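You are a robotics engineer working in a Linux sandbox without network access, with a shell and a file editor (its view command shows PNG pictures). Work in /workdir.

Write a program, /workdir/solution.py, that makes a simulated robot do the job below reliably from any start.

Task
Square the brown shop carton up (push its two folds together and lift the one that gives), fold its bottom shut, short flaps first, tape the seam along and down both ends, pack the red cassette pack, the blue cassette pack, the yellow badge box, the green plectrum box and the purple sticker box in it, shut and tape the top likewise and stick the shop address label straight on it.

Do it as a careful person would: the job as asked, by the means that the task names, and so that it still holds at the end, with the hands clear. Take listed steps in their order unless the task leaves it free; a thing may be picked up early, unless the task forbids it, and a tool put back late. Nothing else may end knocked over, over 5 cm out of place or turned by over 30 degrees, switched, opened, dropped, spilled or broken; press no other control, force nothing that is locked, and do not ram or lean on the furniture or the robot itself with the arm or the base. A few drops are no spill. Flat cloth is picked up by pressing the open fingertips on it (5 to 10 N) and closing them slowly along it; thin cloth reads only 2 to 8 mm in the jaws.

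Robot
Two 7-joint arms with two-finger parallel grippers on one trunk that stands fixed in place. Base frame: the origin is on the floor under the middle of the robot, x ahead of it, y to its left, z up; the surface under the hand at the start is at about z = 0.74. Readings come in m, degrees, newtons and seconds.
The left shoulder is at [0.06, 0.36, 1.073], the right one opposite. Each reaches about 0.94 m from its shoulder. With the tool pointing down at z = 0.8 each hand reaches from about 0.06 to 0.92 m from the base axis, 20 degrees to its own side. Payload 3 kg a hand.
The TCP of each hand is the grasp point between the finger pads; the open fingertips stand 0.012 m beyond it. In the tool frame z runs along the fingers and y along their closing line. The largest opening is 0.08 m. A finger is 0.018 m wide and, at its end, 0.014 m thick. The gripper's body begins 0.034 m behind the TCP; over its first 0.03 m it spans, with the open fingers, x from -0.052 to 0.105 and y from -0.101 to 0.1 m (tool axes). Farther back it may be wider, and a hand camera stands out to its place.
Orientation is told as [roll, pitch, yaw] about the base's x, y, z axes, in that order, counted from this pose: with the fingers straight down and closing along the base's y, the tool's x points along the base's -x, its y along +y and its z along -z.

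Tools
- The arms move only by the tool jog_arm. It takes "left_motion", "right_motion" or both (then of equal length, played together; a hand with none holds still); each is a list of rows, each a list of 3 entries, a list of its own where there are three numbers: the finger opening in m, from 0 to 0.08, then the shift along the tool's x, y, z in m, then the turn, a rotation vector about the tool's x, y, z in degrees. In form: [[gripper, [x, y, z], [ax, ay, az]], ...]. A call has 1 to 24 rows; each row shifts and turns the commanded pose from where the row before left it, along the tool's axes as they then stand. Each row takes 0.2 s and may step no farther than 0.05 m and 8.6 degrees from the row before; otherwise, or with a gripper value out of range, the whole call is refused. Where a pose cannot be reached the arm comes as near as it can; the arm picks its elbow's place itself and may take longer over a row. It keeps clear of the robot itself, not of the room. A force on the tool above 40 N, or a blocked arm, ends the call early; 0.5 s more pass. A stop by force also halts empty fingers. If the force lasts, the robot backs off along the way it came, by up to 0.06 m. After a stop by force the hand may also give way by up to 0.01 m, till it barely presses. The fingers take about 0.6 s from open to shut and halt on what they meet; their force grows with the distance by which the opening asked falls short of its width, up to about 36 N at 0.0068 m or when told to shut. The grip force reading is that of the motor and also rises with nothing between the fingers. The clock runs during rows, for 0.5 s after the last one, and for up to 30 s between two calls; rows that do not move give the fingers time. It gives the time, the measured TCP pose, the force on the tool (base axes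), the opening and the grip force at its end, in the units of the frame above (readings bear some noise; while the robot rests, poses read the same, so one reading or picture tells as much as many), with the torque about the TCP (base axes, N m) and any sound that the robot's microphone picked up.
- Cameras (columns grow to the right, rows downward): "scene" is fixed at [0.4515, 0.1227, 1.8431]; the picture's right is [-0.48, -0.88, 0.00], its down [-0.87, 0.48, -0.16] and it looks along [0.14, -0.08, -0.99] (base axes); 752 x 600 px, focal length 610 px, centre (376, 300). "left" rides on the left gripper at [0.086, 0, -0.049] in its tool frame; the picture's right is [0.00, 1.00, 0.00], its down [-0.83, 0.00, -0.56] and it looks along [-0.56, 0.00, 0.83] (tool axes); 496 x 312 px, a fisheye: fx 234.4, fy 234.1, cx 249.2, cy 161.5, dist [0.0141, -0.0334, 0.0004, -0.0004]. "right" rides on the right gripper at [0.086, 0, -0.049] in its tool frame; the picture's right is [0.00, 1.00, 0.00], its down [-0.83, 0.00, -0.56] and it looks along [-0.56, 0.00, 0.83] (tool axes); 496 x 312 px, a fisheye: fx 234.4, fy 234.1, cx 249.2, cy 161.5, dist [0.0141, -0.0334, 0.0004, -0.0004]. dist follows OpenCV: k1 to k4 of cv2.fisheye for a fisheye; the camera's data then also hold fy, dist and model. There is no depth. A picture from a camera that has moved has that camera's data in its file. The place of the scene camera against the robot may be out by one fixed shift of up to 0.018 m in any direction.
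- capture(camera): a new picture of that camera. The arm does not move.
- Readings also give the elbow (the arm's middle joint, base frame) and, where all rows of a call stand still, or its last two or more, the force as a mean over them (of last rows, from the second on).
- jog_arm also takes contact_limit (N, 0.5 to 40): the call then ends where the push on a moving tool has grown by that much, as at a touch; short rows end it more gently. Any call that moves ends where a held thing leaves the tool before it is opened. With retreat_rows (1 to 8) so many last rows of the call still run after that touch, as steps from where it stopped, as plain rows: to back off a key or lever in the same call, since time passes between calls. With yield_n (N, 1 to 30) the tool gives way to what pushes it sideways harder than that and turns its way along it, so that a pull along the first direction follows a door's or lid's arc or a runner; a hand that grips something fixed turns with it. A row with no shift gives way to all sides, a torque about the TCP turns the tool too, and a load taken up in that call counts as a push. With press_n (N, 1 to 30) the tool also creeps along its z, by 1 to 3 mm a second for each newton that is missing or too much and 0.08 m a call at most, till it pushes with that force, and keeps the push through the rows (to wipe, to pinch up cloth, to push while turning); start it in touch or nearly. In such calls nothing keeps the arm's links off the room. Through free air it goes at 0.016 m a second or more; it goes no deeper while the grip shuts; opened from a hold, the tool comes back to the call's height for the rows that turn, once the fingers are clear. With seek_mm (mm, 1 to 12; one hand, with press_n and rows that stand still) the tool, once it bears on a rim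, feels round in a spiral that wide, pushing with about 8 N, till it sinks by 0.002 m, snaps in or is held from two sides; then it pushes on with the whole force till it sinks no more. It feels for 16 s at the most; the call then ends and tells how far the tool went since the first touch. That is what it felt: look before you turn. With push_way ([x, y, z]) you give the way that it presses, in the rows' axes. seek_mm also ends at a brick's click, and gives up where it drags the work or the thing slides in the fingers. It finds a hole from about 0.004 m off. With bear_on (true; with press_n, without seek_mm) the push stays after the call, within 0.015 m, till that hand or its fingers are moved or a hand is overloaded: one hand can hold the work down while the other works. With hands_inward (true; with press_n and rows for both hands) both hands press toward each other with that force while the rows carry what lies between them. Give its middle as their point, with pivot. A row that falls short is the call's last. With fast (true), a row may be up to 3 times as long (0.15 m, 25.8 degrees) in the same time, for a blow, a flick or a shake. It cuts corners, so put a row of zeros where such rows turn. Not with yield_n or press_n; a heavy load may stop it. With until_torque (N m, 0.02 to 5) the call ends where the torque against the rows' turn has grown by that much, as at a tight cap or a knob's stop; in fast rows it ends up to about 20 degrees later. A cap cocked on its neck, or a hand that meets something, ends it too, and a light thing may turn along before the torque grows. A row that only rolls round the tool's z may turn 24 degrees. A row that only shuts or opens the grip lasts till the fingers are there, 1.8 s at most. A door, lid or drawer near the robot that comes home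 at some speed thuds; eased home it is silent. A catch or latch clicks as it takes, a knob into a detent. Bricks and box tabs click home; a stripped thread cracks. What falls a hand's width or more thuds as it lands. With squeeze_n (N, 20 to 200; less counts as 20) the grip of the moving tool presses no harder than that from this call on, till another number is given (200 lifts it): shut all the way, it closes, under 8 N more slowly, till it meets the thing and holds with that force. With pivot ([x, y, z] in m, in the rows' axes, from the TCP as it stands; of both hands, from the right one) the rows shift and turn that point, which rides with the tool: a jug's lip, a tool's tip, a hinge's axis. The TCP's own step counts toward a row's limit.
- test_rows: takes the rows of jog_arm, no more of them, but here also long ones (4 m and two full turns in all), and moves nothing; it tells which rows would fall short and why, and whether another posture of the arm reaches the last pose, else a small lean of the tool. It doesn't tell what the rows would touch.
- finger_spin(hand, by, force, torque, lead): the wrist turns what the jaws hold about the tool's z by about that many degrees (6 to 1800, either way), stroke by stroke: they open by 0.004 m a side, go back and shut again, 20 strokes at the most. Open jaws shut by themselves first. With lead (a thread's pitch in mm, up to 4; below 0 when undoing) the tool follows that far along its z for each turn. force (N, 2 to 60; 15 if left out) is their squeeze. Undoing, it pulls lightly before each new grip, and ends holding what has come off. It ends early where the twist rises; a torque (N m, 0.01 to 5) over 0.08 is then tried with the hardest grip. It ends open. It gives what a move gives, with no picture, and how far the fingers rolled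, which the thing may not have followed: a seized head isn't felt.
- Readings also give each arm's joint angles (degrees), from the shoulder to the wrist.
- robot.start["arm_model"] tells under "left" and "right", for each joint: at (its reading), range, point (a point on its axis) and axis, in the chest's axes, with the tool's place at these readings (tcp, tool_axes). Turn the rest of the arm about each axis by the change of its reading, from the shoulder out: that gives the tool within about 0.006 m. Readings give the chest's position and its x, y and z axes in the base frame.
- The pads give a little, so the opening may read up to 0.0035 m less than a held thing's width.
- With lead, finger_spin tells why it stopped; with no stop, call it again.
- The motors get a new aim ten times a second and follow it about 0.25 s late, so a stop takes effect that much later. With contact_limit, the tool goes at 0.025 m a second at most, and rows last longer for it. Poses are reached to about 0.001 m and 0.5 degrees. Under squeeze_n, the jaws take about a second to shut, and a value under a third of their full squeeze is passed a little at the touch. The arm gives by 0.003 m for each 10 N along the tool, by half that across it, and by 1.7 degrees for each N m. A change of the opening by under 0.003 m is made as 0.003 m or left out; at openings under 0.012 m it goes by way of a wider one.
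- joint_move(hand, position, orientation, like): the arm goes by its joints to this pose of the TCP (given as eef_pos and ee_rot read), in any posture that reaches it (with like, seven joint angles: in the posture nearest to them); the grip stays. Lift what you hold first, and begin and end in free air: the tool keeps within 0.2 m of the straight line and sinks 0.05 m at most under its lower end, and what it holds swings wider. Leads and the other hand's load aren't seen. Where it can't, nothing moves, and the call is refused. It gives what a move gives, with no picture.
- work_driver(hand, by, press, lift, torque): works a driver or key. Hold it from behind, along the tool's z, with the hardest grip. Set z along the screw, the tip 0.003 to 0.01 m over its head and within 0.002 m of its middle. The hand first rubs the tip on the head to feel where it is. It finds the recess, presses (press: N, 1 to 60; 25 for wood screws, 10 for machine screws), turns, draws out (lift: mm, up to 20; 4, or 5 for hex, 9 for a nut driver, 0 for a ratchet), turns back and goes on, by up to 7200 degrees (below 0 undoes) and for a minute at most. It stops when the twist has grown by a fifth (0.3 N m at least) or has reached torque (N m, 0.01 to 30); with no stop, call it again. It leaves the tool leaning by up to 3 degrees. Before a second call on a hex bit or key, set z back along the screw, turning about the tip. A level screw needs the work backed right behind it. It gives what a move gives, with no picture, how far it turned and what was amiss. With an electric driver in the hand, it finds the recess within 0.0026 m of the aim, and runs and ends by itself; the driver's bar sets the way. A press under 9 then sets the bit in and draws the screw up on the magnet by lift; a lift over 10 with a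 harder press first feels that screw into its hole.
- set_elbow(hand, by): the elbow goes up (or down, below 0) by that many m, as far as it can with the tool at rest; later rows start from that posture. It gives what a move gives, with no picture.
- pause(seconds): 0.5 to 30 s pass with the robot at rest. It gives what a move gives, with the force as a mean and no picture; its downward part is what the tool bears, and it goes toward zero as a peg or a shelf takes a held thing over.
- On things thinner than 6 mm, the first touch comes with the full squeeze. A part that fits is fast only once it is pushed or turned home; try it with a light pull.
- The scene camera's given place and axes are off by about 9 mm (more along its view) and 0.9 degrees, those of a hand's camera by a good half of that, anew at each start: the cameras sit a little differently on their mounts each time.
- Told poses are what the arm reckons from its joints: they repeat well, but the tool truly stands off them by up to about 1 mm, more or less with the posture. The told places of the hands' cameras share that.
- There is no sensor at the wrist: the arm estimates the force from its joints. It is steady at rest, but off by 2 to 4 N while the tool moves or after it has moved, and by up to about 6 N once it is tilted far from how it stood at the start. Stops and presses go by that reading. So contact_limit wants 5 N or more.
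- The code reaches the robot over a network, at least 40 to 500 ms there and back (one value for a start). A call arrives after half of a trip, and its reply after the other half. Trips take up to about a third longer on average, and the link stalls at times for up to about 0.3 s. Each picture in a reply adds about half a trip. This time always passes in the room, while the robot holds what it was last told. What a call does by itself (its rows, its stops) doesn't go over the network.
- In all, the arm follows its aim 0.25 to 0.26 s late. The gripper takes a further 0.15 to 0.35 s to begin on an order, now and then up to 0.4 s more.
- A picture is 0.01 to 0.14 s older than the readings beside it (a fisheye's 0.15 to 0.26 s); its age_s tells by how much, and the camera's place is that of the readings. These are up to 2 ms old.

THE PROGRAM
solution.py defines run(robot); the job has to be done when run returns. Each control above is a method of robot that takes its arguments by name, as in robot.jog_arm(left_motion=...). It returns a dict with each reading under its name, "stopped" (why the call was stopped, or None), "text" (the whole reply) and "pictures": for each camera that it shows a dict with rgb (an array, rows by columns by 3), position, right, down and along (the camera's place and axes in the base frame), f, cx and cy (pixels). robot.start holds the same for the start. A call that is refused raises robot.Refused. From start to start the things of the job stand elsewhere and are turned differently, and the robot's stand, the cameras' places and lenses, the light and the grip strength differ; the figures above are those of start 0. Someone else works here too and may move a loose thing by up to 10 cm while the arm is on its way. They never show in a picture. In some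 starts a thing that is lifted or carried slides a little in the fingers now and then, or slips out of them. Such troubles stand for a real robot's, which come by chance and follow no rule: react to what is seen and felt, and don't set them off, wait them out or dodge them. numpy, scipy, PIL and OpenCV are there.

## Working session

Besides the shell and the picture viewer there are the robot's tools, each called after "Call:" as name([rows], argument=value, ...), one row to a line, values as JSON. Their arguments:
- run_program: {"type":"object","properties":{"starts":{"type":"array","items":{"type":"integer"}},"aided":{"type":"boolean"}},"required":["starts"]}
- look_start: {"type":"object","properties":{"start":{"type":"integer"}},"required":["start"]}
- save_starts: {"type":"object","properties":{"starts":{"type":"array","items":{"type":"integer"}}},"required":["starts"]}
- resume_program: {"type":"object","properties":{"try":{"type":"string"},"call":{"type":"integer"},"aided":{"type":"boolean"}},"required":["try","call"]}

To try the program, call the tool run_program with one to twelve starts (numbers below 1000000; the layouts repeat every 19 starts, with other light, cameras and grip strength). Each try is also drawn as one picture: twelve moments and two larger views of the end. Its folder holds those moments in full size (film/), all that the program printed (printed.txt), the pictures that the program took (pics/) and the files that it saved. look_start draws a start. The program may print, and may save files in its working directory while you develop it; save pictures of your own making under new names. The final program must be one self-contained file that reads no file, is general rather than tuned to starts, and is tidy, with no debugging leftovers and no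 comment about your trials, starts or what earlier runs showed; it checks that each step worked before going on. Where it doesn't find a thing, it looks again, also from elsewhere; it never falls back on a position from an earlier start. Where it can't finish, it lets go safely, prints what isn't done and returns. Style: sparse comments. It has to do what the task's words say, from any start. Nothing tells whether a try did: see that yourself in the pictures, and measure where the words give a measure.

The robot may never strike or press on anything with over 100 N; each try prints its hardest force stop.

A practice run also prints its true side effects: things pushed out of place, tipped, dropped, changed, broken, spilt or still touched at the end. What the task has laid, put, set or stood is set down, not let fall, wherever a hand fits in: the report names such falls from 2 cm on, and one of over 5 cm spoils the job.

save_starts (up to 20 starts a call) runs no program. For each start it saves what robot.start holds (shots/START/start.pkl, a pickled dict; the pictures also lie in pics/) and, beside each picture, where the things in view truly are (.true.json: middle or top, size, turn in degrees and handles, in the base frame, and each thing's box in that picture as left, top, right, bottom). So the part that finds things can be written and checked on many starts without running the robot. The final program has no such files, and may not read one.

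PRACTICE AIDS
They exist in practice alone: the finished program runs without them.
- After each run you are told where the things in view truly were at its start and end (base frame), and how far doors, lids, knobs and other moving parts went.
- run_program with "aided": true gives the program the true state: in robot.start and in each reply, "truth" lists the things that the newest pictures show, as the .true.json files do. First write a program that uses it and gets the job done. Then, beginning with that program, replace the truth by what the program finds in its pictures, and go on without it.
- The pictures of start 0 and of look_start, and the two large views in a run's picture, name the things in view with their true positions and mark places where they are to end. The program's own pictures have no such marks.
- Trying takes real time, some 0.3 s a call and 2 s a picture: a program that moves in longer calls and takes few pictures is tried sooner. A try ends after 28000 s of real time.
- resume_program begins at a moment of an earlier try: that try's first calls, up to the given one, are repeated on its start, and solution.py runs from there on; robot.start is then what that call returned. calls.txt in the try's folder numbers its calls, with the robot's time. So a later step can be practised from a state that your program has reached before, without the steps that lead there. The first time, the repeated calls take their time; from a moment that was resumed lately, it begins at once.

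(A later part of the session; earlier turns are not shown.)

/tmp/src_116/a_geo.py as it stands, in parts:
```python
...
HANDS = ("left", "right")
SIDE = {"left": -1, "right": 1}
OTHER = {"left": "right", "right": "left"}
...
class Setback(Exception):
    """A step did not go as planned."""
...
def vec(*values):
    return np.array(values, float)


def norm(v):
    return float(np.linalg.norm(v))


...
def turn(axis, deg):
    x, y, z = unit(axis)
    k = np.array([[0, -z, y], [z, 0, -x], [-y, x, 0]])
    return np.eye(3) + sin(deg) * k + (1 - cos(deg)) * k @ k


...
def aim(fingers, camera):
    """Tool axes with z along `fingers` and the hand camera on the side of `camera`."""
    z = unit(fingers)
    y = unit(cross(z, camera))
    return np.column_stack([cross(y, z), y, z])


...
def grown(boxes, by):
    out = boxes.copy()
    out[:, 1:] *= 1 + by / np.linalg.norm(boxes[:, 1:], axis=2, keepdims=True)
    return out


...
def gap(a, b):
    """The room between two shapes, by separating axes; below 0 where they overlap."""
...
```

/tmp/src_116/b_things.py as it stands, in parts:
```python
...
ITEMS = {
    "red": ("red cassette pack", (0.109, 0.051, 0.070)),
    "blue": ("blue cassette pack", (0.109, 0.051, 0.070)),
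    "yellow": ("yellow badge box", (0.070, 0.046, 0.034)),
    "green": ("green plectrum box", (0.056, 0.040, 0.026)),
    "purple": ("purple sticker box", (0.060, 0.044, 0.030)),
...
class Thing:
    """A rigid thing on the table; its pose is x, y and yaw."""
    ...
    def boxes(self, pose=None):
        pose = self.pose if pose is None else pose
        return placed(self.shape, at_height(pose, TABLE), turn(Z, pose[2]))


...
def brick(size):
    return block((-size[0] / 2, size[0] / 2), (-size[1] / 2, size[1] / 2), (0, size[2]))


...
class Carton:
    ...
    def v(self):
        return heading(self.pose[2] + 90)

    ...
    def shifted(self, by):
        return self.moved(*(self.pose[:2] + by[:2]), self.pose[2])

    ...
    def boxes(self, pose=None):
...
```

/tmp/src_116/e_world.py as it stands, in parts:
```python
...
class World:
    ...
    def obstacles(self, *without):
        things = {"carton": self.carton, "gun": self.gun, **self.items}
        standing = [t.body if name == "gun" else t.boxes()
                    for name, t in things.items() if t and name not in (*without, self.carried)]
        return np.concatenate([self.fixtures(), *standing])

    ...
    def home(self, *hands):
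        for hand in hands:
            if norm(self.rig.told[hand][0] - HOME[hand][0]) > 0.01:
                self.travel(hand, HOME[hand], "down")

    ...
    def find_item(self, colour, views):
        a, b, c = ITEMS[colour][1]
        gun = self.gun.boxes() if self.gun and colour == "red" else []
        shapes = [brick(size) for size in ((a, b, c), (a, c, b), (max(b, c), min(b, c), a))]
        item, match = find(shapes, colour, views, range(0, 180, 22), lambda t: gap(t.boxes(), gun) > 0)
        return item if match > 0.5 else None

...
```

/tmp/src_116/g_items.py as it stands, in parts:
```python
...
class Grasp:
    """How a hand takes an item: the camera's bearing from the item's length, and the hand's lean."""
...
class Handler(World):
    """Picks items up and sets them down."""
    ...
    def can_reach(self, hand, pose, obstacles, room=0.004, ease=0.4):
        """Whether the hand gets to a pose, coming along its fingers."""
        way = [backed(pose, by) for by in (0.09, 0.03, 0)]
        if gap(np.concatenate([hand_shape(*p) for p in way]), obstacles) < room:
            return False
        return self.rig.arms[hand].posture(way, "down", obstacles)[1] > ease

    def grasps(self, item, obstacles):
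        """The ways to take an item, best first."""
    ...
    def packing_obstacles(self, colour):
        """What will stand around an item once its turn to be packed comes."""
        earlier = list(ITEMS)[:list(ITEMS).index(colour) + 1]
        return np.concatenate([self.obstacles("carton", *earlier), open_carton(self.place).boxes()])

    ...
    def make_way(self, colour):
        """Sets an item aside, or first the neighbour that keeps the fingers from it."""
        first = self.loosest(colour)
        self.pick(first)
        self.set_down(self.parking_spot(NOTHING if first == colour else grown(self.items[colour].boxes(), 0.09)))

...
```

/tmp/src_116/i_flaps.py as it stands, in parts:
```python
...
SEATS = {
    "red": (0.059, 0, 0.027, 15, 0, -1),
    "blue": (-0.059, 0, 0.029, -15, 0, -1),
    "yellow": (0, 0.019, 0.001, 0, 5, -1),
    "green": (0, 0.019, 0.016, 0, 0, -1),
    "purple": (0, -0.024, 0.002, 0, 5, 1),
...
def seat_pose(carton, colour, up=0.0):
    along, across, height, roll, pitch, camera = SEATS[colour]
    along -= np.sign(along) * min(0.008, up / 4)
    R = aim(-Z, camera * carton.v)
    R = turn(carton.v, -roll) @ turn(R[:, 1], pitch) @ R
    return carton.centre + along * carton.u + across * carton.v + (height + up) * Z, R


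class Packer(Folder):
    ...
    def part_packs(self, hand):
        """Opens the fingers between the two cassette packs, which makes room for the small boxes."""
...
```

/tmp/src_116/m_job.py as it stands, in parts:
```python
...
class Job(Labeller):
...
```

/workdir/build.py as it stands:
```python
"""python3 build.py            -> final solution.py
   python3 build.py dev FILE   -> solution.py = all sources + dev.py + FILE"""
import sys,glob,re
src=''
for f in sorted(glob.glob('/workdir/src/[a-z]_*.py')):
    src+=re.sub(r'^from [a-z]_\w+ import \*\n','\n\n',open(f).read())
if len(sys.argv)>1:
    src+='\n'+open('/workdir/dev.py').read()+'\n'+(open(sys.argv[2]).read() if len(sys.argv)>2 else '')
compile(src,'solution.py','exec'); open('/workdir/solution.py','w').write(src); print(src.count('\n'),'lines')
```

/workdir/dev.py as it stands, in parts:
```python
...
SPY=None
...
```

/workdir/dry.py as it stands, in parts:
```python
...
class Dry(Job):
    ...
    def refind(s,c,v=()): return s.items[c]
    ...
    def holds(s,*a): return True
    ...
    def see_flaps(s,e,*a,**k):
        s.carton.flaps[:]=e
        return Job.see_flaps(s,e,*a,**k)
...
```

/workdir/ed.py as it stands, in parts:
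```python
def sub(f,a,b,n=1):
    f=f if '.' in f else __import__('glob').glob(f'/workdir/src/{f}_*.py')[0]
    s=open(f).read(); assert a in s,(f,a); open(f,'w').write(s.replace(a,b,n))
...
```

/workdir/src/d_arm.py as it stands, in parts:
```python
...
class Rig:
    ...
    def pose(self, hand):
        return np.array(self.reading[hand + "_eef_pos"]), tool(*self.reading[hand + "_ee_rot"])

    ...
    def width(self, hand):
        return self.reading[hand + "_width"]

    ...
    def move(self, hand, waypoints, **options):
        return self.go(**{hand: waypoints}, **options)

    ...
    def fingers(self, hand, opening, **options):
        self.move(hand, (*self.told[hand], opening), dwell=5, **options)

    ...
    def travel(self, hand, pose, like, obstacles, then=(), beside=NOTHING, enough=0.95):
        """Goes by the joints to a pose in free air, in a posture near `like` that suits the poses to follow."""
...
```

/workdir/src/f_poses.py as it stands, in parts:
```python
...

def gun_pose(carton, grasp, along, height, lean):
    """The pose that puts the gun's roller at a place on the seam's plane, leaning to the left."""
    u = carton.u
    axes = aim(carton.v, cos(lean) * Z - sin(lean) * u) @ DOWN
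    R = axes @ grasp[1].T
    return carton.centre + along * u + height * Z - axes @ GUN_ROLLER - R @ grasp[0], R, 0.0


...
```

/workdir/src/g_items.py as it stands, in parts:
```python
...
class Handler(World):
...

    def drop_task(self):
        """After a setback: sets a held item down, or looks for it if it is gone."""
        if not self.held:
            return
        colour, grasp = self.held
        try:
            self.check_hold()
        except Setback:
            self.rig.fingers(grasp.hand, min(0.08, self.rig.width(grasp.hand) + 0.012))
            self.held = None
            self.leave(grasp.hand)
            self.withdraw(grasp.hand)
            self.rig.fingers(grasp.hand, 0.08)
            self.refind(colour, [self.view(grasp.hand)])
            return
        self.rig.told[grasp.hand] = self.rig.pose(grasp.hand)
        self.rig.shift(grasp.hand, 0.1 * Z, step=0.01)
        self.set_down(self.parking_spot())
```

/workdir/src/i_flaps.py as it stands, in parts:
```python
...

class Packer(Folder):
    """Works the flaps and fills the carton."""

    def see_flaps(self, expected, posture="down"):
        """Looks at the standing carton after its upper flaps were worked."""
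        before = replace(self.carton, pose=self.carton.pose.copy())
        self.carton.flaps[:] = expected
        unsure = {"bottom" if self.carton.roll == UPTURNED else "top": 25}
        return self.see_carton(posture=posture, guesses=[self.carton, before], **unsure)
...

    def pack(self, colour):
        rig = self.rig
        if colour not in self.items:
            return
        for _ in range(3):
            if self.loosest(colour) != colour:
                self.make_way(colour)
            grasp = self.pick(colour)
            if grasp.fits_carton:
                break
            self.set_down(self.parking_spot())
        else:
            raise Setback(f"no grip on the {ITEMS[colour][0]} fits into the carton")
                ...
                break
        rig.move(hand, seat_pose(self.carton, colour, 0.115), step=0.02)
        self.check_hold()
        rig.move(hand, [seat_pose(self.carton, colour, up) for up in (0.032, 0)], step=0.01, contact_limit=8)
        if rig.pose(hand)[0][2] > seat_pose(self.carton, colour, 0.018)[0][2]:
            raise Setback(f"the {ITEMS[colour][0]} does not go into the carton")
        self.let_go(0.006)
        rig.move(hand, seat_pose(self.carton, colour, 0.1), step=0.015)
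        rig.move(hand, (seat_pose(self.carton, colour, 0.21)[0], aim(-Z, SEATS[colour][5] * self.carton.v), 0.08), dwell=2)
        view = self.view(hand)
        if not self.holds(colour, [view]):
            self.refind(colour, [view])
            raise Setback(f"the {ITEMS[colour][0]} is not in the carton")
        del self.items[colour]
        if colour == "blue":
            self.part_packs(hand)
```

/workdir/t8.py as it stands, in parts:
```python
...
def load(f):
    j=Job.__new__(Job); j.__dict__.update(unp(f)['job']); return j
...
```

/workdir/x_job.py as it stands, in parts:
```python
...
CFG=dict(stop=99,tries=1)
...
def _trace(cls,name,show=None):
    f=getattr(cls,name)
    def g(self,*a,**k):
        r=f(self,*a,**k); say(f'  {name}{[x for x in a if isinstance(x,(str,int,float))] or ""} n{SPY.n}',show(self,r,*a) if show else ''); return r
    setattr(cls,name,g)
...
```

```bash
cd /workdir; ls; cat x_job.py | head -70; grep -l "left the" runs/*/all.txt; grep -n -i -B10 -A10 "purple sticker box:" runs/119_start47/all.txt | cut -c1-190 | head -60; sed -n 1,40p src/l_label.py
```

```text
__pycache__
bot.py
build.py
cfg.py
cmap.py
dbg.py
dbg2.py
dbg3.py
dev.py
dpic.py
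dr.sh
dry.py
e1.py
e2.py
e3.py
ed.py
ex.py
fin.py
fit2.py
fitself.py
gt.py
kin.py
lab.py
last.sh
lay.py
layouts.pkl
layouts2.pkl
lg.sh
lib.py
logs.sh
mklay.py
mont.py
orth.py
pics
pmap.py
runs
selfS.pkl
selfcol.pkl
shots
solution.py
src
start0
states
t1.py
t10.py
t11.py
t12.py
t13.py
t14.py
t15.py
t16.py
t17.py
t2.py
t3.py
t4.py
t5.py
t6.py
t7.py
t8.py
t9.py
teval.py
tsee.py
v
x_job.py
x_probe.py
x_survey.py
# dev runner: staged, with resumable states
CFG=dict(stop=99,tries=1)
exec(open('/workdir/cfg.py').read())
import types
_m=sys.modules['sol']=types.ModuleType('sol')
for _c in (Rig,Arm,Lens,Thing,Gun,Carton,Grasp,LabelGrasp): _c.__module__='sol'; setattr(_m,_c.__name__,_c)
_U=pickle.Unpickler
def key(r): return '/workdir/states/%.2f_%.4f_%.4f.pkl'%(r['time'],r['left_eef_pos'][0],r['right_eef_pos'][1])
def nearest(r):
    import glob
    val=lambda f:np.array([float(x) for x in os.path.basename(f)[:-4].split('_')]); me=val(key(r))
    return min(glob.glob('/workdir/states/*.pkl'),key=lambda f:norm((val(f)-me)/(1,.001,.001))-os.path.getmtime(f)*1e-5)
def ctruth():
    T=SPY.T; o=''
    if 'carton' in T: t=T['carton']; o+=f"true {np.array(t['centre'])} yaw {t.get('yaw')}"+('' if 'carton' in SPY.seen else '?')
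    f=lambda n:f"{T[n].get('now',-99):.0f}"+('' if n in SPY.seen else '?') if n in T else '-'
    return o+' w '+f('left wall')+' b '+' '.join(f(k+' bottom flap') for k in('left','right','back','front'))+' t '+' '.join(f(k+' top flap') for k in('left','right','back','front'))
_fit=World.fit_carton
def _fit2(self,*a):
    try: m=_fit(self,*a)
    except Setback: say(f'  fit FAILED n{SPY.n}',ctruth()); raise
    c=self.carton; e=''
    if {'left wall','right wall'}<=set(SPY.T):
        d=(tv('left wall')+tv('right wall'))/2-c.centre; e=f"err {d@c.u*1e3:.0f},{d@c.v*1e3:.0f},{d[2]*1e3:.0f},{wrap(bearing(tv('right wall')-tv('left wall'))-c.pose[2]):.1f}"+('' if {'left wall','right wall'}<=SPY.seen else '?')
    say(f"  fit n{SPY.n} m{m:.2f} r{c.roll} {c.pose[0]:.3f} {c.pose[1]:.3f} {c.pose[2]:.1f} w{c.pose[3]:.0f}",*c.pose[4:].round().astype(int),'|',e,ctruth().split(' w ')[1]); return m
World.fit_carton=_fit2
def _trace(cls,name,show=None):
    f=getattr(cls,name)
    def g(self,*a,**k):
        r=f(self,*a,**k); say(f'  {name}{[x for x in a if isinstance(x,(str,int,float))] or ""} n{SPY.n}',show(self,r,*a) if show else ''); return r
    setattr(cls,name,g)
_trace(Folder,'plan',lambda j,r:f'{j.place} slide {j.slide} edge {j.edge:.3f} wall {j.rig.wall:.2f}')
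_trace(Handler,'pick',lambda j,r,c:f"{r.hand} {r.side} {r.roll} {r.pitch} {r.offset} w{j.rig.width(r.hand):.4f}")
_trace(Handler,'refind',lambda j,r,c,*a:err(r,ITEMS[c][0])+f' {r.pose}')
for _n in('open_up','bend_corners','true_up','flip'): _trace(Folder,_n)
for _n in('fold_flaps','bend_flaps','pack'): _trace(Packer,_n)
gt=lambda j,r,*a:str({k:v for k,v in SPY.T.get('red tape gun',{}).items() if k in('centre','yaw','tilt')})+('' if 'red tape gun' in SPY.seen else '?')
for _n in('take_gun','lay_gun','tip_gun','turn_gun_over'): _trace(GunHandler,_n,gt)
_trace(GunHandler,'inspect_gun',lambda j,r:f'{j.gun.pose} {j.gun.fall} '+gt(j,r))
_trace(Taper,'pinch_seam')
_trace(Taper,'meet_left_end',lambda j,r,*a:f"w{j.rig.width('right')*1e3:.1f} h{(j.roller()-j.carton.centre)[2]*1e3:.0f}")
_trace(Folder,'feel_table',lambda j,r,*a:{h:round(float(v),4) for h,v in r.items()})
_trace(Taper,'bear_on',lambda j,r,*a:f"{r:.4f} F{j.rig.force('right')-a[2]} {j.rig.sounds[-3:]}")
_trace(Taper,'run_tape',lambda j,r:f"{j.rig.sounds}")
_trace(Taper,'taped',lambda j,r,*a:r)
_trace(Labeller,'plan_label',lambda j,r:f"{r[0]} {r[1].hand} {r[1].side} {r[1].joints.round()}")
lt=lambda j,r,*a:str({k:v for k,v in SPY.T.get('shop address label',{}).items() if k in('centre','yaw','tilt','foot_top_z')})+('' if 'shop address label' in SPY.seen else '?')
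for _n in('take_label','lay_label','check_label'): _trace(Labeller,_n,lt)
_trace(World,'find_label',lambda j,r,*a:err(r,'shop address label',180,dy=90))
_trace(World,'find_gun',lambda j,r,*a:err(r,'red tape gun',360,vec(-.036,-.009,0)))
_dr=misplaced
def misplaced(v,b,c):
    r=_dr(v,b,c)
    if r: say(f'  misplaced n{SPY.n} {c}',Cover([v],b,c,0.04).counts(b))
    return r
_as=Rig.astray
def _as2(s,h):
    r=_as(s,h)
    if r and not SPY.last.get('stopped'): say(f'  astray n{SPY.n} {h} d{(s.pose(h)[0]-s.told[h][0])*1e3} rot{norm(rotvec(s.pose(h)[1].T@s.told[h][1])):.1f} F{s.force(h)} q{s.joints(h).round()}',[l[60:330] for l in SPY.last['text'].splitlines() if 'short' in l or 'reach' in l])
    return r and not CFG.get('lenient')
Rig.astray=_as2
_call=Rig.call
def _call2(s,c,**k):
    r=_call(s,c,**k)
    if c in('jog_arm','joint_move'):
        sh={h:s.shape(h) for h in HANDS}; g=gap(*sh.values()); ym=corners(sh['left'])[:,1].max(); hs=[h for h in HANDS if h+'_motion' in k or k.get('hand')==h]
        if g<0.0 or ym>s.wall-0.015 or (r['stopped'] and 'contact_limit' not in k) or CFG.get('verbose',(0,0))[0]<=SPY.n<CFG.get('verbose',(0,0))[1]:
            say(f'   .{SPY.n} gap{g*1e3:.0f} y{ym:.2f}',*[f"{h[0].upper()} {' '.join('%.0f'%x for x in s.pose(h)[0]*1e3)} F{','.join('%.0f'%x for x in s.force(h))}"+(f" q{','.join('%.0f'%x for x in s.joints(h))}" if CFG.get('q',1) else '') for h in hs],CFG.get('extra',lambda:'')())
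    return r
Rig.call=_call2
from k_tape import *
# ---------------------------------------------------------------- labelling

# The TCP's way back from and above the place of the label's free end, as the hanging label is laid down.
LAYING = ((0.061, 0.095), (0.061, 0.086), (0.07, 0.072), (0.082, 0.055), (0.092, 0.04), (0.098, 0.027))


@dataclass
class LabelGrasp:
    """Which hand takes the label, on which side its camera is, and the arm's posture."""
    hand: str
    side: int
    joints: np.ndarray = None

    def axes(self, ahead, dip):
        return aim(cos(dip) * ahead - sin(dip) * Z, self.side * cross(Z, ahead))

    def taking(self, label):
        """Poses before the label, around its edge, and with it lifted off the feeder."""
        ahead = heading(label.pose[2])
        R = self.axes(ahead, 38)
        at = backed((label.foot + 0.075 * Z - 0.041 * ahead, R), 0.012)
        return [backed(at, 0.09), at, (at[0] + 0.18 * Z - 0.05 * ahead, R)]

    def laying(self, carton, back, up):
        ahead = -SIDE[self.hand] * carton.u
        return label_place(carton) + (0.057 - back) * ahead + up * Z, self.axes(ahead, 45)

    def pressing(self, carton, along, up):
        """The other hand's shut fingers over the label."""
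        ahead = -SIDE[self.hand] * carton.u
        return tip_at(label_place(carton) + along * ahead + up * Z, aim(-Z - 0.7 * ahead, ahead), -Z)


def label_place(carton):
    return carton.centre + LID * Z + 0.038 * carton.v


def push_pose(carton, off, up=0.0):
    """The left hand's open fingers against the left wall of the shut carton."""
```

```bash
cd /workdir; tail -32 runs/119_start47/log.txt | cut -c1-200 | head -24; cat > t18.py <<'E'
from t8 import *
import time
j=load('runs/119_start47/s12.pkl'); c=j.carton; print(c.pose.round(2), {k:v.pose.round(3) for k,v in j.items.items()}, j.gun.pose)
def options(item,obs,leans):
    for h,s,(r,p),o in sorted(itertools.product(HANDS,(0,180,90,270),leans,(0.29,-0.1)),key=lambda x:norm(x[2])):
        g=Grasp(h,s,r,p,o)
        if g.width(item)<0.072 and j.can_reach(h,g.pose(item),obs): return g
small=list(itertools.product((0,-9,9,-18,18),(0,-9,9,-20,20)))
big=list(itertools.product((0,-18,18),(-32,32,-45,45)))
it=Thing(brick((.06,.03,.044)),vec(.62,-.128,171))
obs=j.obstacles('purple')
t=time.time(); print(options(it,obs,small),time.time()-t); print(options(it,obs,big),time.time()-t)
up=replace(c,pose=np.r_[c.pose[:8],-20,-20,-5,-5]); obs2=np.concatenate([j.obstacles('purple','carton'),up.boxes()])
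print(options(it,obs2,small))
rng=np.random.default_rng(0); res=[]
while len(res)<40:
    size=[(.06,.044,.03),(.06,.03,.044),(.07,.046,.034),(.109,.051,.07),(.056,.04,.026)][rng.integers(5)]
    it=Thing(brick(size),np.r_[c.pose[:2]+rng.uniform(-.24,.24,2),rng.uniform(0,180)])
    d=it.foot-c.centre; g=gap(it.boxes(),c.boxes()[:4])
    if not 0.002<g<0.07 or (abs(d@c.u)<.11 and abs(d@c.v)<.08) or gap(it.boxes(),obs[1:])<0: continue
    a=options(it,obs,small); b=a or options(it,obs,big); e=options(it,obs2,small); f=e or options(it,obs2,big)
    res.append([bool(x) for x in(a,b,e,f)]); print(size,'u%.0f v%.0f yaw%.0f gap%.0f'%(d@c.u*1e3,d@c.v*1e3,it.pose[2],g*1e3),*[int(x) for x in res[-1]])
print(np.mean(res,0))
E
time python3 t18.py
```

```text
  pick['yellow'] n406 left 0 0 0 0.29 w0.0451
  fit n412 m0.97 r0 0.485 -0.057 -87.0 w88 90 90 90 90 -63 -63 -58 -58 | err 2,-2,0,0.1 88 b 90? 90? 90? 90 t -66 -66 -59 -58
  pack['yellow'] n419 
[11] pack the green plectrum box n420 t787 cpu17
  refind['green'] n423 green:2,1,-0 [  0.37    0.191 178.977]
  pick['green'] n429 left 180 0 0 0.29 w0.0389
  fit n435 m0.97 r0 0.485 -0.057 -87.0 w88 90 90 90 90 -63 -64 -59 -58 | err 2,-2,0,0.1 88 b 90? 90? 90? 90 t -66 -66 -59 -58
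  pack['green'] n442 
[12] pack the purple sticker box n443 t827 cpu18
  refind['purple'] n449 purple:0,1,-1 [ 0.769 -0.085  0.406]
  pick['purple'] n455 right 90 0 0 0.29 w0.0588
  refind['purple'] n462 purple:1,1,-0 [ 0.791 -0.15  -0.019]
  refind['purple'] n465 purple:-1,0,0 [ 0.789 -0.151  0.224]
  pick['purple'] n471 right 180 0 0 0.29 w0.0432
   STOP 472 stopped (right hand): the held thing left the tool; the commanded pose is now the measured one
   .472 gap331 y0.49 R 710 -158 919 F0,0,-1 q12,32,6,96,-3,51,-17 
  !! n472 Setback('stopped (right hand): the held thing left the tool; the commanded pose is now the measured one') <lambda>:2653>g:2768>pack:2053>carry:1529>travel:1084>travel:1025>swing:1039
  refind['purple'] n477 purple:2,1,0 [  0.622  -0.128 171.409]
  fit n484 m0.96 r0 0.486 -0.059 -87.1 w88 90 90 90 90 -65 -65 -58 -57 | err -1,-2,0,0.1 88 b 90 90 90? 90? t -66 -66 -59 -58
  refind['purple'] n508 purple:3,4,-4 [  0.623  -0.125 166.833]
  refind['purple'] n530 purple:2,4,-3 [  0.622  -0.125 167.93 ]
  refind['purple'] n552 purple:0,3,2 [  0.62   -0.126 173.24 ]
  refind['purple'] n574 purple:0,2,-2 [  0.62   -0.127 169.193]
  refind['purple'] n596 purple:3,7,-3 [  0.623  -0.122 167.661]
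[  0.49  -0.06 -86.97  87.61  90.    90.    90.    90.   -63.42 -63.57 -58.87 -57.88] {'purple': array([ 0.771, -0.086,  0.916])} [ 0.627 -0.569  1.924]
None 0.49216389656066895
None 0.7608280181884766
Grasp(hand='right', side=180, roll=0, pitch=-9, offset=0.29)
(0.056, 0.04, 0.026) u-207 v32 yaw147 gap60 0 1 1 1
(0.109, 0.051, 0.07) u-182 v-146 yaw97 gap34 1 1 1 1
(0.109, 0.051, 0.07) u-115 v-169 yaw95 gap59 0 0 1 1
(0.06, 0.03, 0.044) u-187 v3 yaw168 gap51 0 1 1 1
(0.07, 0.046, 0.034) u-66 v-128 yaw15 gap6 0 1 1 1
(0.06, 0.03, 0.044) u132 v131 yaw158 gap24 1 1 1 1
(0.056, 0.04, 0.026) u137 v135 yaw9 gap22 0 1 1 1
(0.07, 0.046, 0.034) u-120 v-179 yaw167 gap61 1 1 1 1
(0.06, 0.03, 0.044) u18 v154 yaw42 gap38 0 0 1 1
(0.06, 0.03, 0.044) u173 v-141 yaw52 gap53 1 1 1 1
(0.07, 0.046, 0.034) u-217 v72 yaw66 gap59 1 1 1 1
(0.06, 0.044, 0.03) u-165 v54 yaw26 gap18 0 0 1 1
(0.07, 0.046, 0.034) u-199 v-34 yaw8 gap63 0 1 1 1
(0.07, 0.046, 0.034) u-160 v-32 yaw2 gap23 0 0 1 1
(0.056, 0.04, 0.026) u199 v-75 yaw117 gap49 0 1 1 1
(0.07, 0.046, 0.034) u-208 v108 yaw23 gap58 1 1 1 1
(0.056, 0.04, 0.026) u147 v-96 yaw158 gap15 0 0 0 1
(0.056, 0.04, 0.026) u-167 v128 yaw44 gap41 0 0 0 0
(0.06, 0.044, 0.03) u-199 v-40 yaw101 gap56 1 1 1 1
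(0.109, 0.051, 0.07) u-20 v-146 yaw94 gap36 0 0 0 0
(0.07, 0.046, 0.034) u-222 v143 yaw106 gap65 1 1 1 1
(0.06, 0.044, 0.03) u145 v-94 yaw121 gap3 0 0 1 1
(0.06, 0.03, 0.044) u207 v-65 yaw131 gap58 1 1 1 1
(0.07, 0.046, 0.034) u17 v144 yaw146 gap19 0 0 0 0
(0.07, 0.046, 0.034) u-194 v85 yaw12 gap51 1 1 1 1
(0.109, 0.051, 0.07) u65 v158 yaw59 gap23 0 0 0 0
(0.109, 0.051, 0.07) u14 v134 yaw76 gap11 0 0 0 0
(0.06, 0.03, 0.044) u93 v139 yaw143 gap23 0 1 1 1
(0.109, 0.051, 0.07) u59 v-135 yaw75 gap11 0 0 0 0
(0.07, 0.046, 0.034) u35 v-188 yaw0 gap69 1 1 1 1
(0.07, 0.046, 0.034) u-162 v126 yaw25 gap23 1 1 1 1
(0.07, 0.046, 0.034) u-192 v132 yaw86 gap47 1 1 1 1
(0.06, 0.03, 0.044) u196 v24 yaw70 gap51 0 1 1 1
(0.109, 0.051, 0.07) u183 v32 yaw168 gap31 0 0 0 0
(0.07, 0.046, 0.034) u-151 v96 yaw161 gap15 0 0 1 1
(0.07, 0.046, 0.034) u-7 v157 yaw146 gap32 0 0 0 0
(0.056, 0.04, 0.026) u36 v120 yaw106 gap11 0 0 0 0
(0.06, 0.044, 0.03) u-22 v176 yaw87 gap68 0 0 0 0
(0.109, 0.051, 0.07) u-105 v-193 yaw59 gap65 0 0 1 1
(0.056, 0.04, 0.026) u-92 v-151 yaw65 gap37 0 0 1 1
[0.325 0.525 0.725 0.75 ]
real	0m32.671s
user	0m27.038s
sys	0m5.178s
```

```bash
cd /workdir; cat ed.py; python3 - <<'E'
from ed import *
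sub('f','''def gun_pose(''','''def tow_pose(carton, way, off=0.0, up=0.0):
    """Open fingers just inside the rim of the open carton, against the wall that faces `way`."""
    wall = 0.11 if abs(way @ carton.u) > 0.7 else 0.08
    return carton.centre + (wall - 0.009 - off) * way + (0.045 + up) * Z, aim(-Z, -way), 0.06


def gun_pose(''')
sub('g','''            self.rig.fingers(grasp.hand, 0.08)
            self.refind(colour, [self.view(grasp.hand)])
            return
''','''            self.rig.fingers(grasp.hand, 0.08)
            self.find_fallen(colour, grasp.hand)
            return
''')
sub('g','''    def drop_task(self):''','''    def find_fallen(self, colour, hand):
        self.refind(colour, [self.view(hand)])

    def drop_task(self):''')
sub('i','''    def pack(self, colour):
        rig = self.rig
        if colour not in self.items:
            return
''','''    def count_in(self, colour, hand):
        del self.items[colour]
        if colour == "blue":
            self.part_packs(hand)

    def find_fallen(self, colour, hand):
        """An item that has slipped into the carton stays there, unless it can be taken and put right."""
        if self.carton.sealed:
            self.home(OTHER[hand])
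            self.travel(hand, peep_pose(self.carton, colour), "down")
            view = self.view(hand)
            if self.holds(colour, [view]):
                item = self.find_item(colour, [view])
                if item and item.size[2] > 0.06 and any(self.grasps(item, self.obstacles(colour))):
                    self.items[colour] = item
                else:
                    self.count_in(colour, hand)
                return
        super().find_fallen(colour, hand)

    def towing_hand(self, by, way):
        ends = tow_pose(self.carton, way), tow_pose(self.carton.shifted(by * way), way)
        hands = sorted(HANDS, key=lambda hand: SIDE[hand] * ends[1][0][1])
        return next((h for h in hands if all(self.can_reach(h, pose, self.obstacles("carton")) for pose in ends)), None)

    def tow(self, by, way):
        """Slides the open carton square to one of its walls."""
        rig, carton, hand = self.rig, self.carton, self.towing_hand(by, way)
        if not hand:
            raise Setback("the carton's rim is out of reach")
        after = carton.shifted(by * way)
        self.home(OTHER[hand])
        self.travel(hand, tow_pose(carton, way, 0.015, 0.1), "down", then=[tow_pose(carton, way), tow_pose(after, way)])
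        rig.move(hand, tow_pose(carton, way, 0.015, 0.025), step=0.015)
        rig.move(hand, tow_pose(carton, way, 0.015), step=0.008, contact_limit=8)
        rig.move(hand, tow_pose(after, way), step=0.006, dwell=1)
        self.carton = after
        rig.move(hand, [tow_pose(after, way, 0.015, up) for up in (0, 0.12)], step=0.015)
        self.see_flaps(after.flaps)

    def tow_off(self, colour):
        """Slides the carton as little as lets the fingers at an item, if that helps."""
        carton, item, others = self.carton, self.items[colour], self.obstacles("carton", colour)
        closest = min(0.005, gap(carton.boxes(), item.boxes()) - 0.002)
        for by, way in itertools.product(np.arange(0.04, 0.25, 0.04), (carton.u, -carton.u, carton.v, -carton.v)):
            stops = [carton.shifted(t * by * way) for t in np.linspace(0, 1, 6)[1:]]
            swept = np.concatenate([stop.boxes() for stop in stops])
            if stops[-1].pose[0] < self.edge + 0.05 or gap(swept, others[1:]) < 0.005 or gap(swept, item.boxes()) < closest:
                continue
            if any(self.grasps(item, np.concatenate([others, grown(stops[-1].boxes(), 0.012)]))) and self.towing_hand(by, way):
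                return self.tow(by, way)

    def tow_back(self):
        for way in (self.carton.u, self.carton.v):
            by = (self.place - self.carton.pose[:3])[:2] @ way[:2]
            swept = np.concatenate([self.carton.shifted(t * by * way).boxes() for t in (0.5, 1)])
            if abs(by) > 0.025 and gap(swept, self.obstacles("carton")[1:]) > 0:
                self.tow(abs(by), np.sign(by) * way)

    def uncover(self, colour):
        """Fetches an item from under the spread flaps, for which the carton makes way and then returns."""
        for _ in range(3):
            if any(self.grasps(self.items[colour], self.packing_obstacles(colour))):
                break
            if not any(self.grasps(self.items[colour], self.obstacles(colour))):
                self.tow_off(colour)
            self.make_way(colour)
        self.tow_back()

    def pack(self, colour):
        rig = self.rig
        if colour not in self.items:
            return
        self.uncover(colour)
''')
sub('i','''        rig.move(hand, (seat_pose(self.carton, colour, 0.21)[0], aim(-Z, SEATS[colour][5] * self.carton.v), 0.08), dwell=2)
''','''        rig.move(hand, peep_pose(self.carton, colour), dwell=2)
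''')
sub('i','''            raise Setback(f"the {ITEMS[colour][0]} is not in the carton")
        del self.items[colour]
        if colour == "blue":
            self.part_packs(hand)
''','''            raise Setback(f"the {ITEMS[colour][0]} is not in the carton")
        self.count_in(colour, hand)
''')
sub('i','''class Packer(''','''def peep_pose(carton, colour):
    return seat_pose(carton, colour, 0.21)[0], aim(-Z, SEATS[colour][5] * carton.v), 0.08


class Packer(''')
E
sed -n 70,140p x_job.py; cat tsee.py | head -20; grep -n "SIDE =" src/a_geo.py
```

```text
def sub(f,a,b,n=1):
    f=f if '.' in f else __import__('glob').glob(f'/workdir/src/{f}_*.py')[0]
    s=open(f).read(); assert a in s,(f,a); open(f,'w').write(s.replace(a,b,n))
def between(f,a,b,new):
    f=f if '.' in f else __import__('glob').glob(f'/workdir/src/{f}_*.py')[0]
    s=open(f).read(); i=s.index(a); j=s.index(b,i+1) if b else len(s); open(f,'w').write(s[:i]+new+s[j:])
Rig.call=_call2
def run(robot):
    global SPY,JOB
    SPY=Spy(robot); first=0
    if robot.start['time']>0:
        d=_U(open(CFG.get('state') or nearest(robot.start),'rb')).load(); job=Job.__new__(Job); job.__dict__.update(dict(gun_home=None,gun_rest=None,label_grasp=None,label_laid=False,way_out=[],**CFG.get('defaults',{}))); job.__dict__.update(d['job']); job.rig.wall=getattr(job.rig,'wall',0) or job.wall; job.rig.__dict__.setdefault('load',{h:NOTHING for h in HANDS}); job.__dict__.setdefault('carried',None); job.rig.robot=SPY; SPY.T={**d['T'],**SPY.T}; SPY.n=d['n']; first=d['step']
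    else: job=Job(SPY)
    JOB=job
    for a in('gun','gun_home','gun_rest'):
        g=getattr(job,a)
        if g and not isinstance(g,Gun): setattr(job,a,Gun(g.shape,g.pose))
    for i,(name,step) in enumerate(job.steps()):
        if i<first: continue
        if i>CFG['stop']: break
        if i>first:
            job.rig.pause(0.5); job.rig.robot=None; os.makedirs('/workdir/states',exist_ok=True)
            for f in(key(SPY.last),f's{i}.pkl'): pickle.dump(dict(job=job.__dict__,n=SPY.n,T=SPY.T,step=i),open(f,'wb'))
            job.rig.robot=SPY
        say(f'[{i}] {name} n{SPY.n} t{SPY.t:.0f} cpu{_time.process_time():.0f}')
        for k in range(CFG['tries']):
            try:
                if job.held or job.gun_grasp: raise Setback('still holding')
                CFG.get('hook',{}).get(i,lambda j:step())(job); break
            except Exception as e:
                tb=traceback.extract_tb(e.__traceback__); say(f'  !! n{SPY.n} {e!r}'[:200],'>'.join(f'{t.name}:{t.lineno}' for t in tb[2:]))
                if not isinstance(e,Setback) or k==CFG['tries']-1: return
            try: job.recover()
            except Setback as e: say(f'  !! recover n{SPY.n} {e!r}'[:200],'>'.join(f'{t.name}:{t.lineno}' for t in traceback.extract_tb(e.__traceback__)[1:]))
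    say(f'end n{SPY.n} t{SPY.t:.0f}')
import sys,pickle,time,glob; sys.path.insert(0,'/workdir/src')
import importlib,os
_m=importlib.import_module(os.path.basename(sorted(glob.glob('/workdir/src/[a-z]_*.py'))[-1])[:-3]); globals().update({k:v for k,v in _m.__dict__.items() if not k.startswith('__')})
np.set_printoptions(linewidth=200,suppress=True,precision=3)
class _U(pickle.Unpickler):
    def find_class(s,m,n): return globals()[n] if 'run_path' in m or m in('__main__','sol') else super().find_class(m,n)
def unp(f): return _U(open(f,'rb')).load()
def pic(f,edge=0.25):
    d=unp(f); L=Lens(d['pic']); L.mount=d['mount']; L.grey=d['grey']; v=View(d['pic'],L,d['body'],edge); v.T=d['T']; v.hand=d['hand']; return v
def pics(run,ns=None,edge=0.25):
    d=glob.glob(f'/workdir/runs/{run}*')[0]
    return [pic(f,edge) for f in (sorted(glob.glob(d+'/p0*.pkl')) if ns is None else [f'{d}/p{n:04d}.pkl' for n in ns])]
def draw(v,items=(),s=1,gain=110):
    im=np.clip(v.rgb*gain,0,255); im[~v.clear]*=0.6; im=cv2.resize(im.astype(np.uint8),None,fx=s,fy=s,interpolation=cv2.INTER_CUBIC)
    for boxes,col in items:
        for P,c in ((v.outline(boxes)[2],(0,255,255)),(v.trace(boxes,col,3)[2],(255,0,255))):
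            for p in P: cv2.circle(im,tuple(np.round((p+0.5)*s-0.5).astype(int).tolist()),0 if c[0]==0 or s<2 else 1,c,-1)
    return im
def save(im,cols=2,f='/workdir/v/a.png'):
    if isinstance(im,list):
12:SIDE = {"left": -1, "right": 1}
```

```bash
cd /workdir; python3 - <<'E'
from ed import *
sub('i','''            if any(self.grasps(self.items[colour], self.packing_obstacles(colour))):
                break
            if not any(self.grasps(self.items[colour], self.obstacles(colour))):
                self.tow_off(colour)
''','''            if not any(self.grasps(self.items[colour], self.obstacles(colour))):
                self.tow_off(colour)
            elif any(self.grasps(self.items[colour], self.packing_obstacles(colour))):
                break
''')
sub('x_job.py','''for _n in('fold_flaps','bend_flaps','pack')''','''_carry=Handler.carry
def _carry2(j,pose,then):
    _carry(j,pose,then); colour,g=j.held; c=j.carton
    if CFG.get('drop') and 'mode' not in CFG: CFG['mode']=norm(CFG['p0']-vec(.77,-.086))>0.02 if 'p0' in CFG else False
    if CFG.get('mode') and colour in CFG['drop'] and c.sealed and norm((pose[0]-c.centre)[:2])<0.08:
        a,b,up,yaw=CFG['drop'].pop(colour); p,R=seat_pose(c,colour,up)
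        j.rig.move(g.hand,(p+a*c.u+b*c.v,turn(Z,yaw)@R),step=0.02,dwell=2); j.rig.fingers(g.hand,0.08); j.rig.fingers(g.hand,0.0); raise Setback('test drop')
Handler.carry=_carry2
_unc=Packer.uncover
def _unc2(j,colour):
    if CFG.get('mode') and colour in CFG.get('tows',{}):
        for by,k,s in CFG['tows'].pop(colour):
            w=s*getattr(j.carton,k); sw=np.concatenate([j.carton.shifted(t*by*w).boxes() for t in(.5,1)])
            if gap(sw,j.obstacles('carton')[1:])>0.003 and j.carton.shifted(by*w).pose[0]>j.edge+.05: j.tow(by,w)
    _unc(j,colour)
Packer.uncover=_unc2
for _n in('tow','find_fallen','count_in'): _trace(Packer,_n,lambda j,r,*a:f'{a} {list(j.items)}')
for _n in('fold_flaps','bend_flaps','pack')''')
sub('x_job.py','''    else: job=Job(SPY)
''','''    else: job=Job(SPY)
''')
sub('x_job.py','''        if i>CFG['stop']: break
''','''        if i>CFG['stop']: break
        if i==1: CFG['p0']=job.items['purple'].pose[:2].copy()
''')
E
cat > cfg.py <<'E'
CFG.update(stop=99,tries=4,drop=dict(red=(-.04,0,.115,20),blue=(0,0,.115,0),yellow=(0,0,.115,0)),tows=dict(green=[(.07,'u',1),(.05,'v',-1)]))
E
cat > t19.py <<'E'
from t8 import *
import time
j=load('runs/119_start47/s12.pkl'); c=j.carton
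print(load('runs/119_start47/s1.pkl').items['purple'].pose, j.edge)
Packer.tow=lambda s,by,way:(by,way.round(1),s.towing_hand(by,way))
j.items['purple']=Thing(brick((.06,.03,.044)),vec(.62,-.128,171))
t=time.time(); print(j.tow_off('purple'),time.time()-t)
rng=np.random.default_rng(0); n=0; obs=j.obstacles('purple')
while n<16:
    size=[(.06,.044,.03),(.06,.03,.044),(.07,.046,.034),(.109,.051,.07),(.056,.04,.026)][rng.integers(5)]
    it=Thing(brick(size),np.r_[c.pose[:2]+rng.uniform(-.24,.24,2),rng.uniform(0,180)])
    d=it.foot-c.centre; g=gap(it.boxes(),c.boxes()[:4])
    if not 0.002<g<0.07 or (abs(d@c.u)<.11 and abs(d@c.v)<.08) or gap(it.boxes(),obs[1:])<0 or any(j.grasps(it,obs)): continue
    n+=1; j.items['purple']=it; t=time.time(); print(size,'u%.0f v%.0f yaw%.0f gap%.0f'%(d@c.u*1e3,d@c.v*1e3,it.pose[2],g*1e3),j.tow_off('purple'),round(time.time()-t,1))
E
time python3 t19.py; python3 build.py dev x_job.py
```

```text
[ 0.771 -0.086  0.916] 0.3240000000000002
(np.float64(0.08), array([-1. , -0.1, -0. ]), 'right') 2.350759983062744
(0.056, 0.04, 0.026) u-207 v32 yaw147 gap60 (np.float64(0.04), array([ 0.1, -1. ,  0. ]), 'right') 0.8
(0.109, 0.051, 0.07) u-115 v-169 yaw95 gap59 (np.float64(0.08), array([ 0.1, -1. ,  0. ]), 'right') 1.2
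(0.06, 0.03, 0.044) u-187 v3 yaw168 gap51 (np.float64(0.08), array([ 0.1, -1. ,  0. ]), 'right') 2.1
(0.07, 0.046, 0.034) u-66 v-128 yaw15 gap6 (np.float64(0.04), array([1. , 0.1, 0. ]), 'right') 1.4
(0.056, 0.04, 0.026) u137 v135 yaw9 gap22 (np.float64(0.04), array([-1. , -0.1, -0. ]), 'right') 1.6
(0.06, 0.03, 0.044) u18 v154 yaw42 gap38 (np.float64(0.08), array([-1. , -0.1, -0. ]), 'right') 2.4
(0.06, 0.044, 0.03) u-165 v54 yaw26 gap18 (np.float64(0.08), array([ 0.1, -1. ,  0. ]), 'right') 1.9
(0.07, 0.046, 0.034) u-199 v-34 yaw8 gap63 (np.float64(0.04), array([ 0.1, -1. ,  0. ]), 'right') 0.8
(0.07, 0.046, 0.034) u-160 v-32 yaw2 gap23 (np.float64(0.08), array([ 0.1, -1. ,  0. ]), 'right') 1.7
(0.056, 0.04, 0.026) u199 v-75 yaw117 gap49 (np.float64(0.04), array([-0.1,  1. , -0. ]), 'right') 0.5
(0.056, 0.04, 0.026) u147 v-96 yaw158 gap15 (np.float64(0.08), array([-0.1,  1. , -0. ]), 'right') 1.2
(0.056, 0.04, 0.026) u-167 v128 yaw44 gap41 (np.float64(0.12), array([ 0.1, -1. ,  0. ]), 'right') 3.8
(0.109, 0.051, 0.07) u-20 v-146 yaw94 gap36 (np.float64(0.2), array([ 0.1, -1. ,  0. ]), 'right') 2.4
(0.06, 0.044, 0.03) u145 v-94 yaw121 gap3 (np.float64(0.08), array([-0.1,  1. , -0. ]), 'right') 1.3
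(0.07, 0.046, 0.034) u17 v144 yaw146 gap19 (np.float64(0.08), array([-1. , -0.1, -0. ]), 'right') 2.5
(0.109, 0.051, 0.07) u65 v158 yaw59 gap23 (np.float64(0.2), array([-0.1,  1. , -0. ]), 'right') 2.4
2935 lines
real	0m38.967s
user	0m37.731s
sys	0m0.105s
```

Call:
run_program(starts=[47,49], aided=true)

```text
start 47: the program ran to its end; ended at 1562 s after 818 calls; force stops 0; side effects: none; picture: runs/120_start47/film.png
truly, at the start (base frame, m): brown shop carton middle [0.607, -0.193, 0.742], turned -71.0 degrees; red cassette pack middle [0.485, 0.038, 0.775], turned 177.0 degrees; brown shop carton inside top [0.567, -0.207, 0.823], turned -71.0 degrees; blue cassette pack middle [0.508, 0.239, 0.775], turned 126.0 degrees; yellow badge box middle [0.617, 0.172, 0.757], turned 170.0 degrees; green plectrum box middle [0.37, -0.002, 0.753], turned 73.0 degrees; purple sticker box middle [0.769, -0.086, 0.755], turned 1.0 degrees; shop address label middle [0.72, 0.03, 0.815], turned -91.0 degrees; brown shop carton left bottom flap middle [0.517, -0.192, 0.748], turned to 0.0 degrees (shut 90.0, open 0.0); brown shop carton front bottom flap middle [0.523, -0.222, 0.742], turned to 0.0 degrees (shut 90.0, open 0.0); label feeder middle [0.746, 0.03, 0.777], turned -91.0 degrees; brown shop carton back bottom flap middle [0.574, -0.373, 0.751], turned to 0.0 degrees (shut 90.0, open 0.0); brown shop carton left wall middle [0.597, -0.165, 0.748], turned to 2.0 degrees (shut 90.0, open 0.0); brown shop carton right bottom flap middle [0.587, -0.4, 0.745], turned to -0.0 degrees (shut 90.0, open 0.0); brown shop carton back wall middle [0.658, -0.345, 0.751], turned to 178.0 degrees (shut 90.0, open 0.0); brown shop carton left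 top flap middle [0.678, -0.137, 0.748], turned to 0.0 degrees (shut 90.0, open 0.0)
truly, at the end (base frame, m): brown shop carton middle [0.55, -0.348, 0.79], turned -94.0 degrees; shop address label middle [0.509, -0.354, 0.84], turned 176.0 degrees; brown shop carton back top flap middle [0.427, -0.345, 0.838], turned to 90.2 degrees (shut 90.0, open 0.0); brown shop carton right top flap middle [0.462, -0.416, 0.834], turned to 89.9 degrees (shut 90.0, open 0.0); brown shop carton front top flap middle [0.51, -0.345, 0.838], turned to 90.2 degrees (shut 90.0, open 0.0); brown shop carton left top flap middle [0.475, -0.274, 0.834], turned to 89.9 degrees (shut 90.0, open 0.0); brown shop carton back wall middle [0.387, -0.343, 0.79], turned to 92.1 degrees (shut 90.0, open 0.0); brown shop carton right wall middle [0.461, -0.457, 0.79], turned to 87.9 degrees (shut 90.0, open 0.0); brown shop carton left wall middle [0.476, -0.234, 0.79], turned to 87.9 degrees (shut 90.0, open 0.0); red tape gun middle [0.59, -0.578, 0.769], turned 2.0 degrees
truly, parts that move: brown shop carton left bottom flap turns from 90 (shut) to 0 (open) degrees: 0 at the start, 0 to 91.9 on the way, 89.7 at the end; brown shop carton front bottom flap turns from 90 (shut) to 0 (open) degrees: 0 at the start, 0 to 90.3 on the way, 90 at the end; brown shop carton back bottom flap turns from 90 (shut) to 0 (open) degrees: 0 at the start, -0.5 to 90.3 on the way, 90 at the end; brown shop carton left wall turns from 90 (shut) to 0 (open) degrees: 2 at the start, 2 to 135 on the way, 87.9 at the end; brown shop carton right bottom flap turns from 90 (shut) to 0 (open) degrees: -0 at the start, -0 to 91.4 on the way, 89.7 at the end; brown shop carton back wall turns from 90 (shut) to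 0 (open) degrees: 178 at the start, 45 to 178 on the way, 92.1 at the end; brown shop carton left top flap turns from 90 (shut) to 0 (open) degrees: 0 at the start, -125.3 to 91.8 on the way, 89.9 at the end; brown shop carton front top flap turns from 90 (shut) to 0 (open) degrees: 0 at the start, -111.2 to 90.3 on the way, 90.2 at the end

start 49: the program ran to its end; ended at 929 s after 545 calls; force stops 0; side effects: none; picture: runs/120_start49/film.png
truly, at the start (base frame, m): brown shop carton middle [0.612, -0.144, 0.742], turned -109.0 degrees; red cassette pack middle [0.506, 0.281, 0.775], turned -19.0 degrees; brown shop carton inside top [0.572, -0.131, 0.823], turned -109.0 degrees; blue cassette pack middle [0.507, 0.161, 0.775], turned -96.0 degrees; yellow badge box middle [0.623, 0.077, 0.757], turned 86.0 degrees; green plectrum box middle [0.818, 0.186, 0.753], turned -168.0 degrees; purple sticker box middle [0.795, -0.343, 0.755], turned 75.0 degrees; shop address label middle [0.846, 0.026, 0.815], turned -61.0 degrees; brown shop carton back bottom flap middle [0.476, -0.267, 0.751], turned to 0.0 degrees (shut 90.0, open 0.0); brown shop carton right bottom flap middle [0.47, -0.296, 0.745], turned to -0.0 degrees (shut 90.0, open 0.0); brown shop carton back wall middle [0.56, -0.295, 0.751], turned to 178.0 degrees (shut 90.0, open 0.0); brown shop carton right wall middle [0.55, -0.324, 0.745], turned to 2.0 degrees (shut 90.0, open 0.0); brown shop carton front bottom flap middle [0.528, -0.115, 0.742], turned to 0.0 degrees (shut 90.0, open 0.0); brown shop carton back top flap middle [0.644, -0.324, 0.751], turned to 0.0 degrees (shut 90.0, open 0.0); brown shop carton left bottom flap middle [0.541, -0.088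, 0.748], turned to 0.0 degrees (shut 90.0, open 0.0); brown shop carton right top flap middle [0.631, -0.352, 0.745], turned to -0.0 degrees (shut 90.0, open 0.0)
truly, at the end (base frame, m): brown shop carton middle [0.607, -0.049, 0.791], turned -87.0 degrees; red cassette pack middle [0.512, -0.59, 0.775], turned 89.0 degrees; brown shop carton inside top [0.526, -0.053, 0.748], turned -87.0 degrees; blue cassette pack middle [0.711, 0.187, 0.775], turned -90.0 degrees; yellow badge box middle [0.788, 0.31, 0.757], turned 0.0 degrees; green plectrum box middle [0.818, 0.186, 0.753], turned -168.0 degrees; purple sticker box middle [0.795, -0.343, 0.755], turned 75.0 degrees; shop address label middle [0.846, 0.026, 0.815], turned -61.0 degrees; red tape gun middle [0.729, -0.508, 0.769], turned 10.0 degrees; brown shop carton left top flap middle [0.515, 0.092, 0.851], turned to -65.6 degrees (shut 90.0, open 0.0); brown shop carton right top flap middle [0.536, -0.205, 0.851], turned to -65.9 degrees (shut 90.0, open 0.0); brown shop carton right wall middle [0.532, -0.168, 0.79], turned to 87.6 degrees (shut 90.0, open 0.0); brown shop carton left wall middle [0.519, 0.055, 0.79], turned to 87.6 degrees (shut 90.0, open 0.0)
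truly, parts that move: brown shop carton back bottom flap turns from 90 (shut) to 0 (open) degrees: 0 at the start, -1.1 to 90.3 on the way, 89.8 at the end; brown shop carton right bottom flap turns from 90 (shut) to 0 (open) degrees: -0 at the start, -0 to 92.4 on the way, 89.7 at the end; brown shop carton back wall turns from 90 (shut) to 0 (open) degrees: 178 at the start, 45 to 178 on the way, 92.4 at the end; brown shop carton right wall turns from 90 (shut) to 0 (open) degrees: 2 at the start, 2 to 135 on the way, 87.6 at the end; brown shop carton front bottom flap turns from 90 (shut) to 0 (open) degrees: 0 at the start, -1.2 to 90.3 on the way, 89.8 at the end; brown shop carton back top flap turns from 90 (shut) to 0 (open) degrees: 0 at the start, -111.4 to 0.9 on the way, -58.2 at the end; brown shop carton left bottom flap turns from 90 (shut) to 0 (open) degrees: 0 at the start, 0 to 91.2 on the way, 89.7 at the end; brown shop carton right top flap turns from 90 (shut) to 0 (open) degrees: -0 at the start, -125.4 to -0 on the way, -65.9 at the end
```

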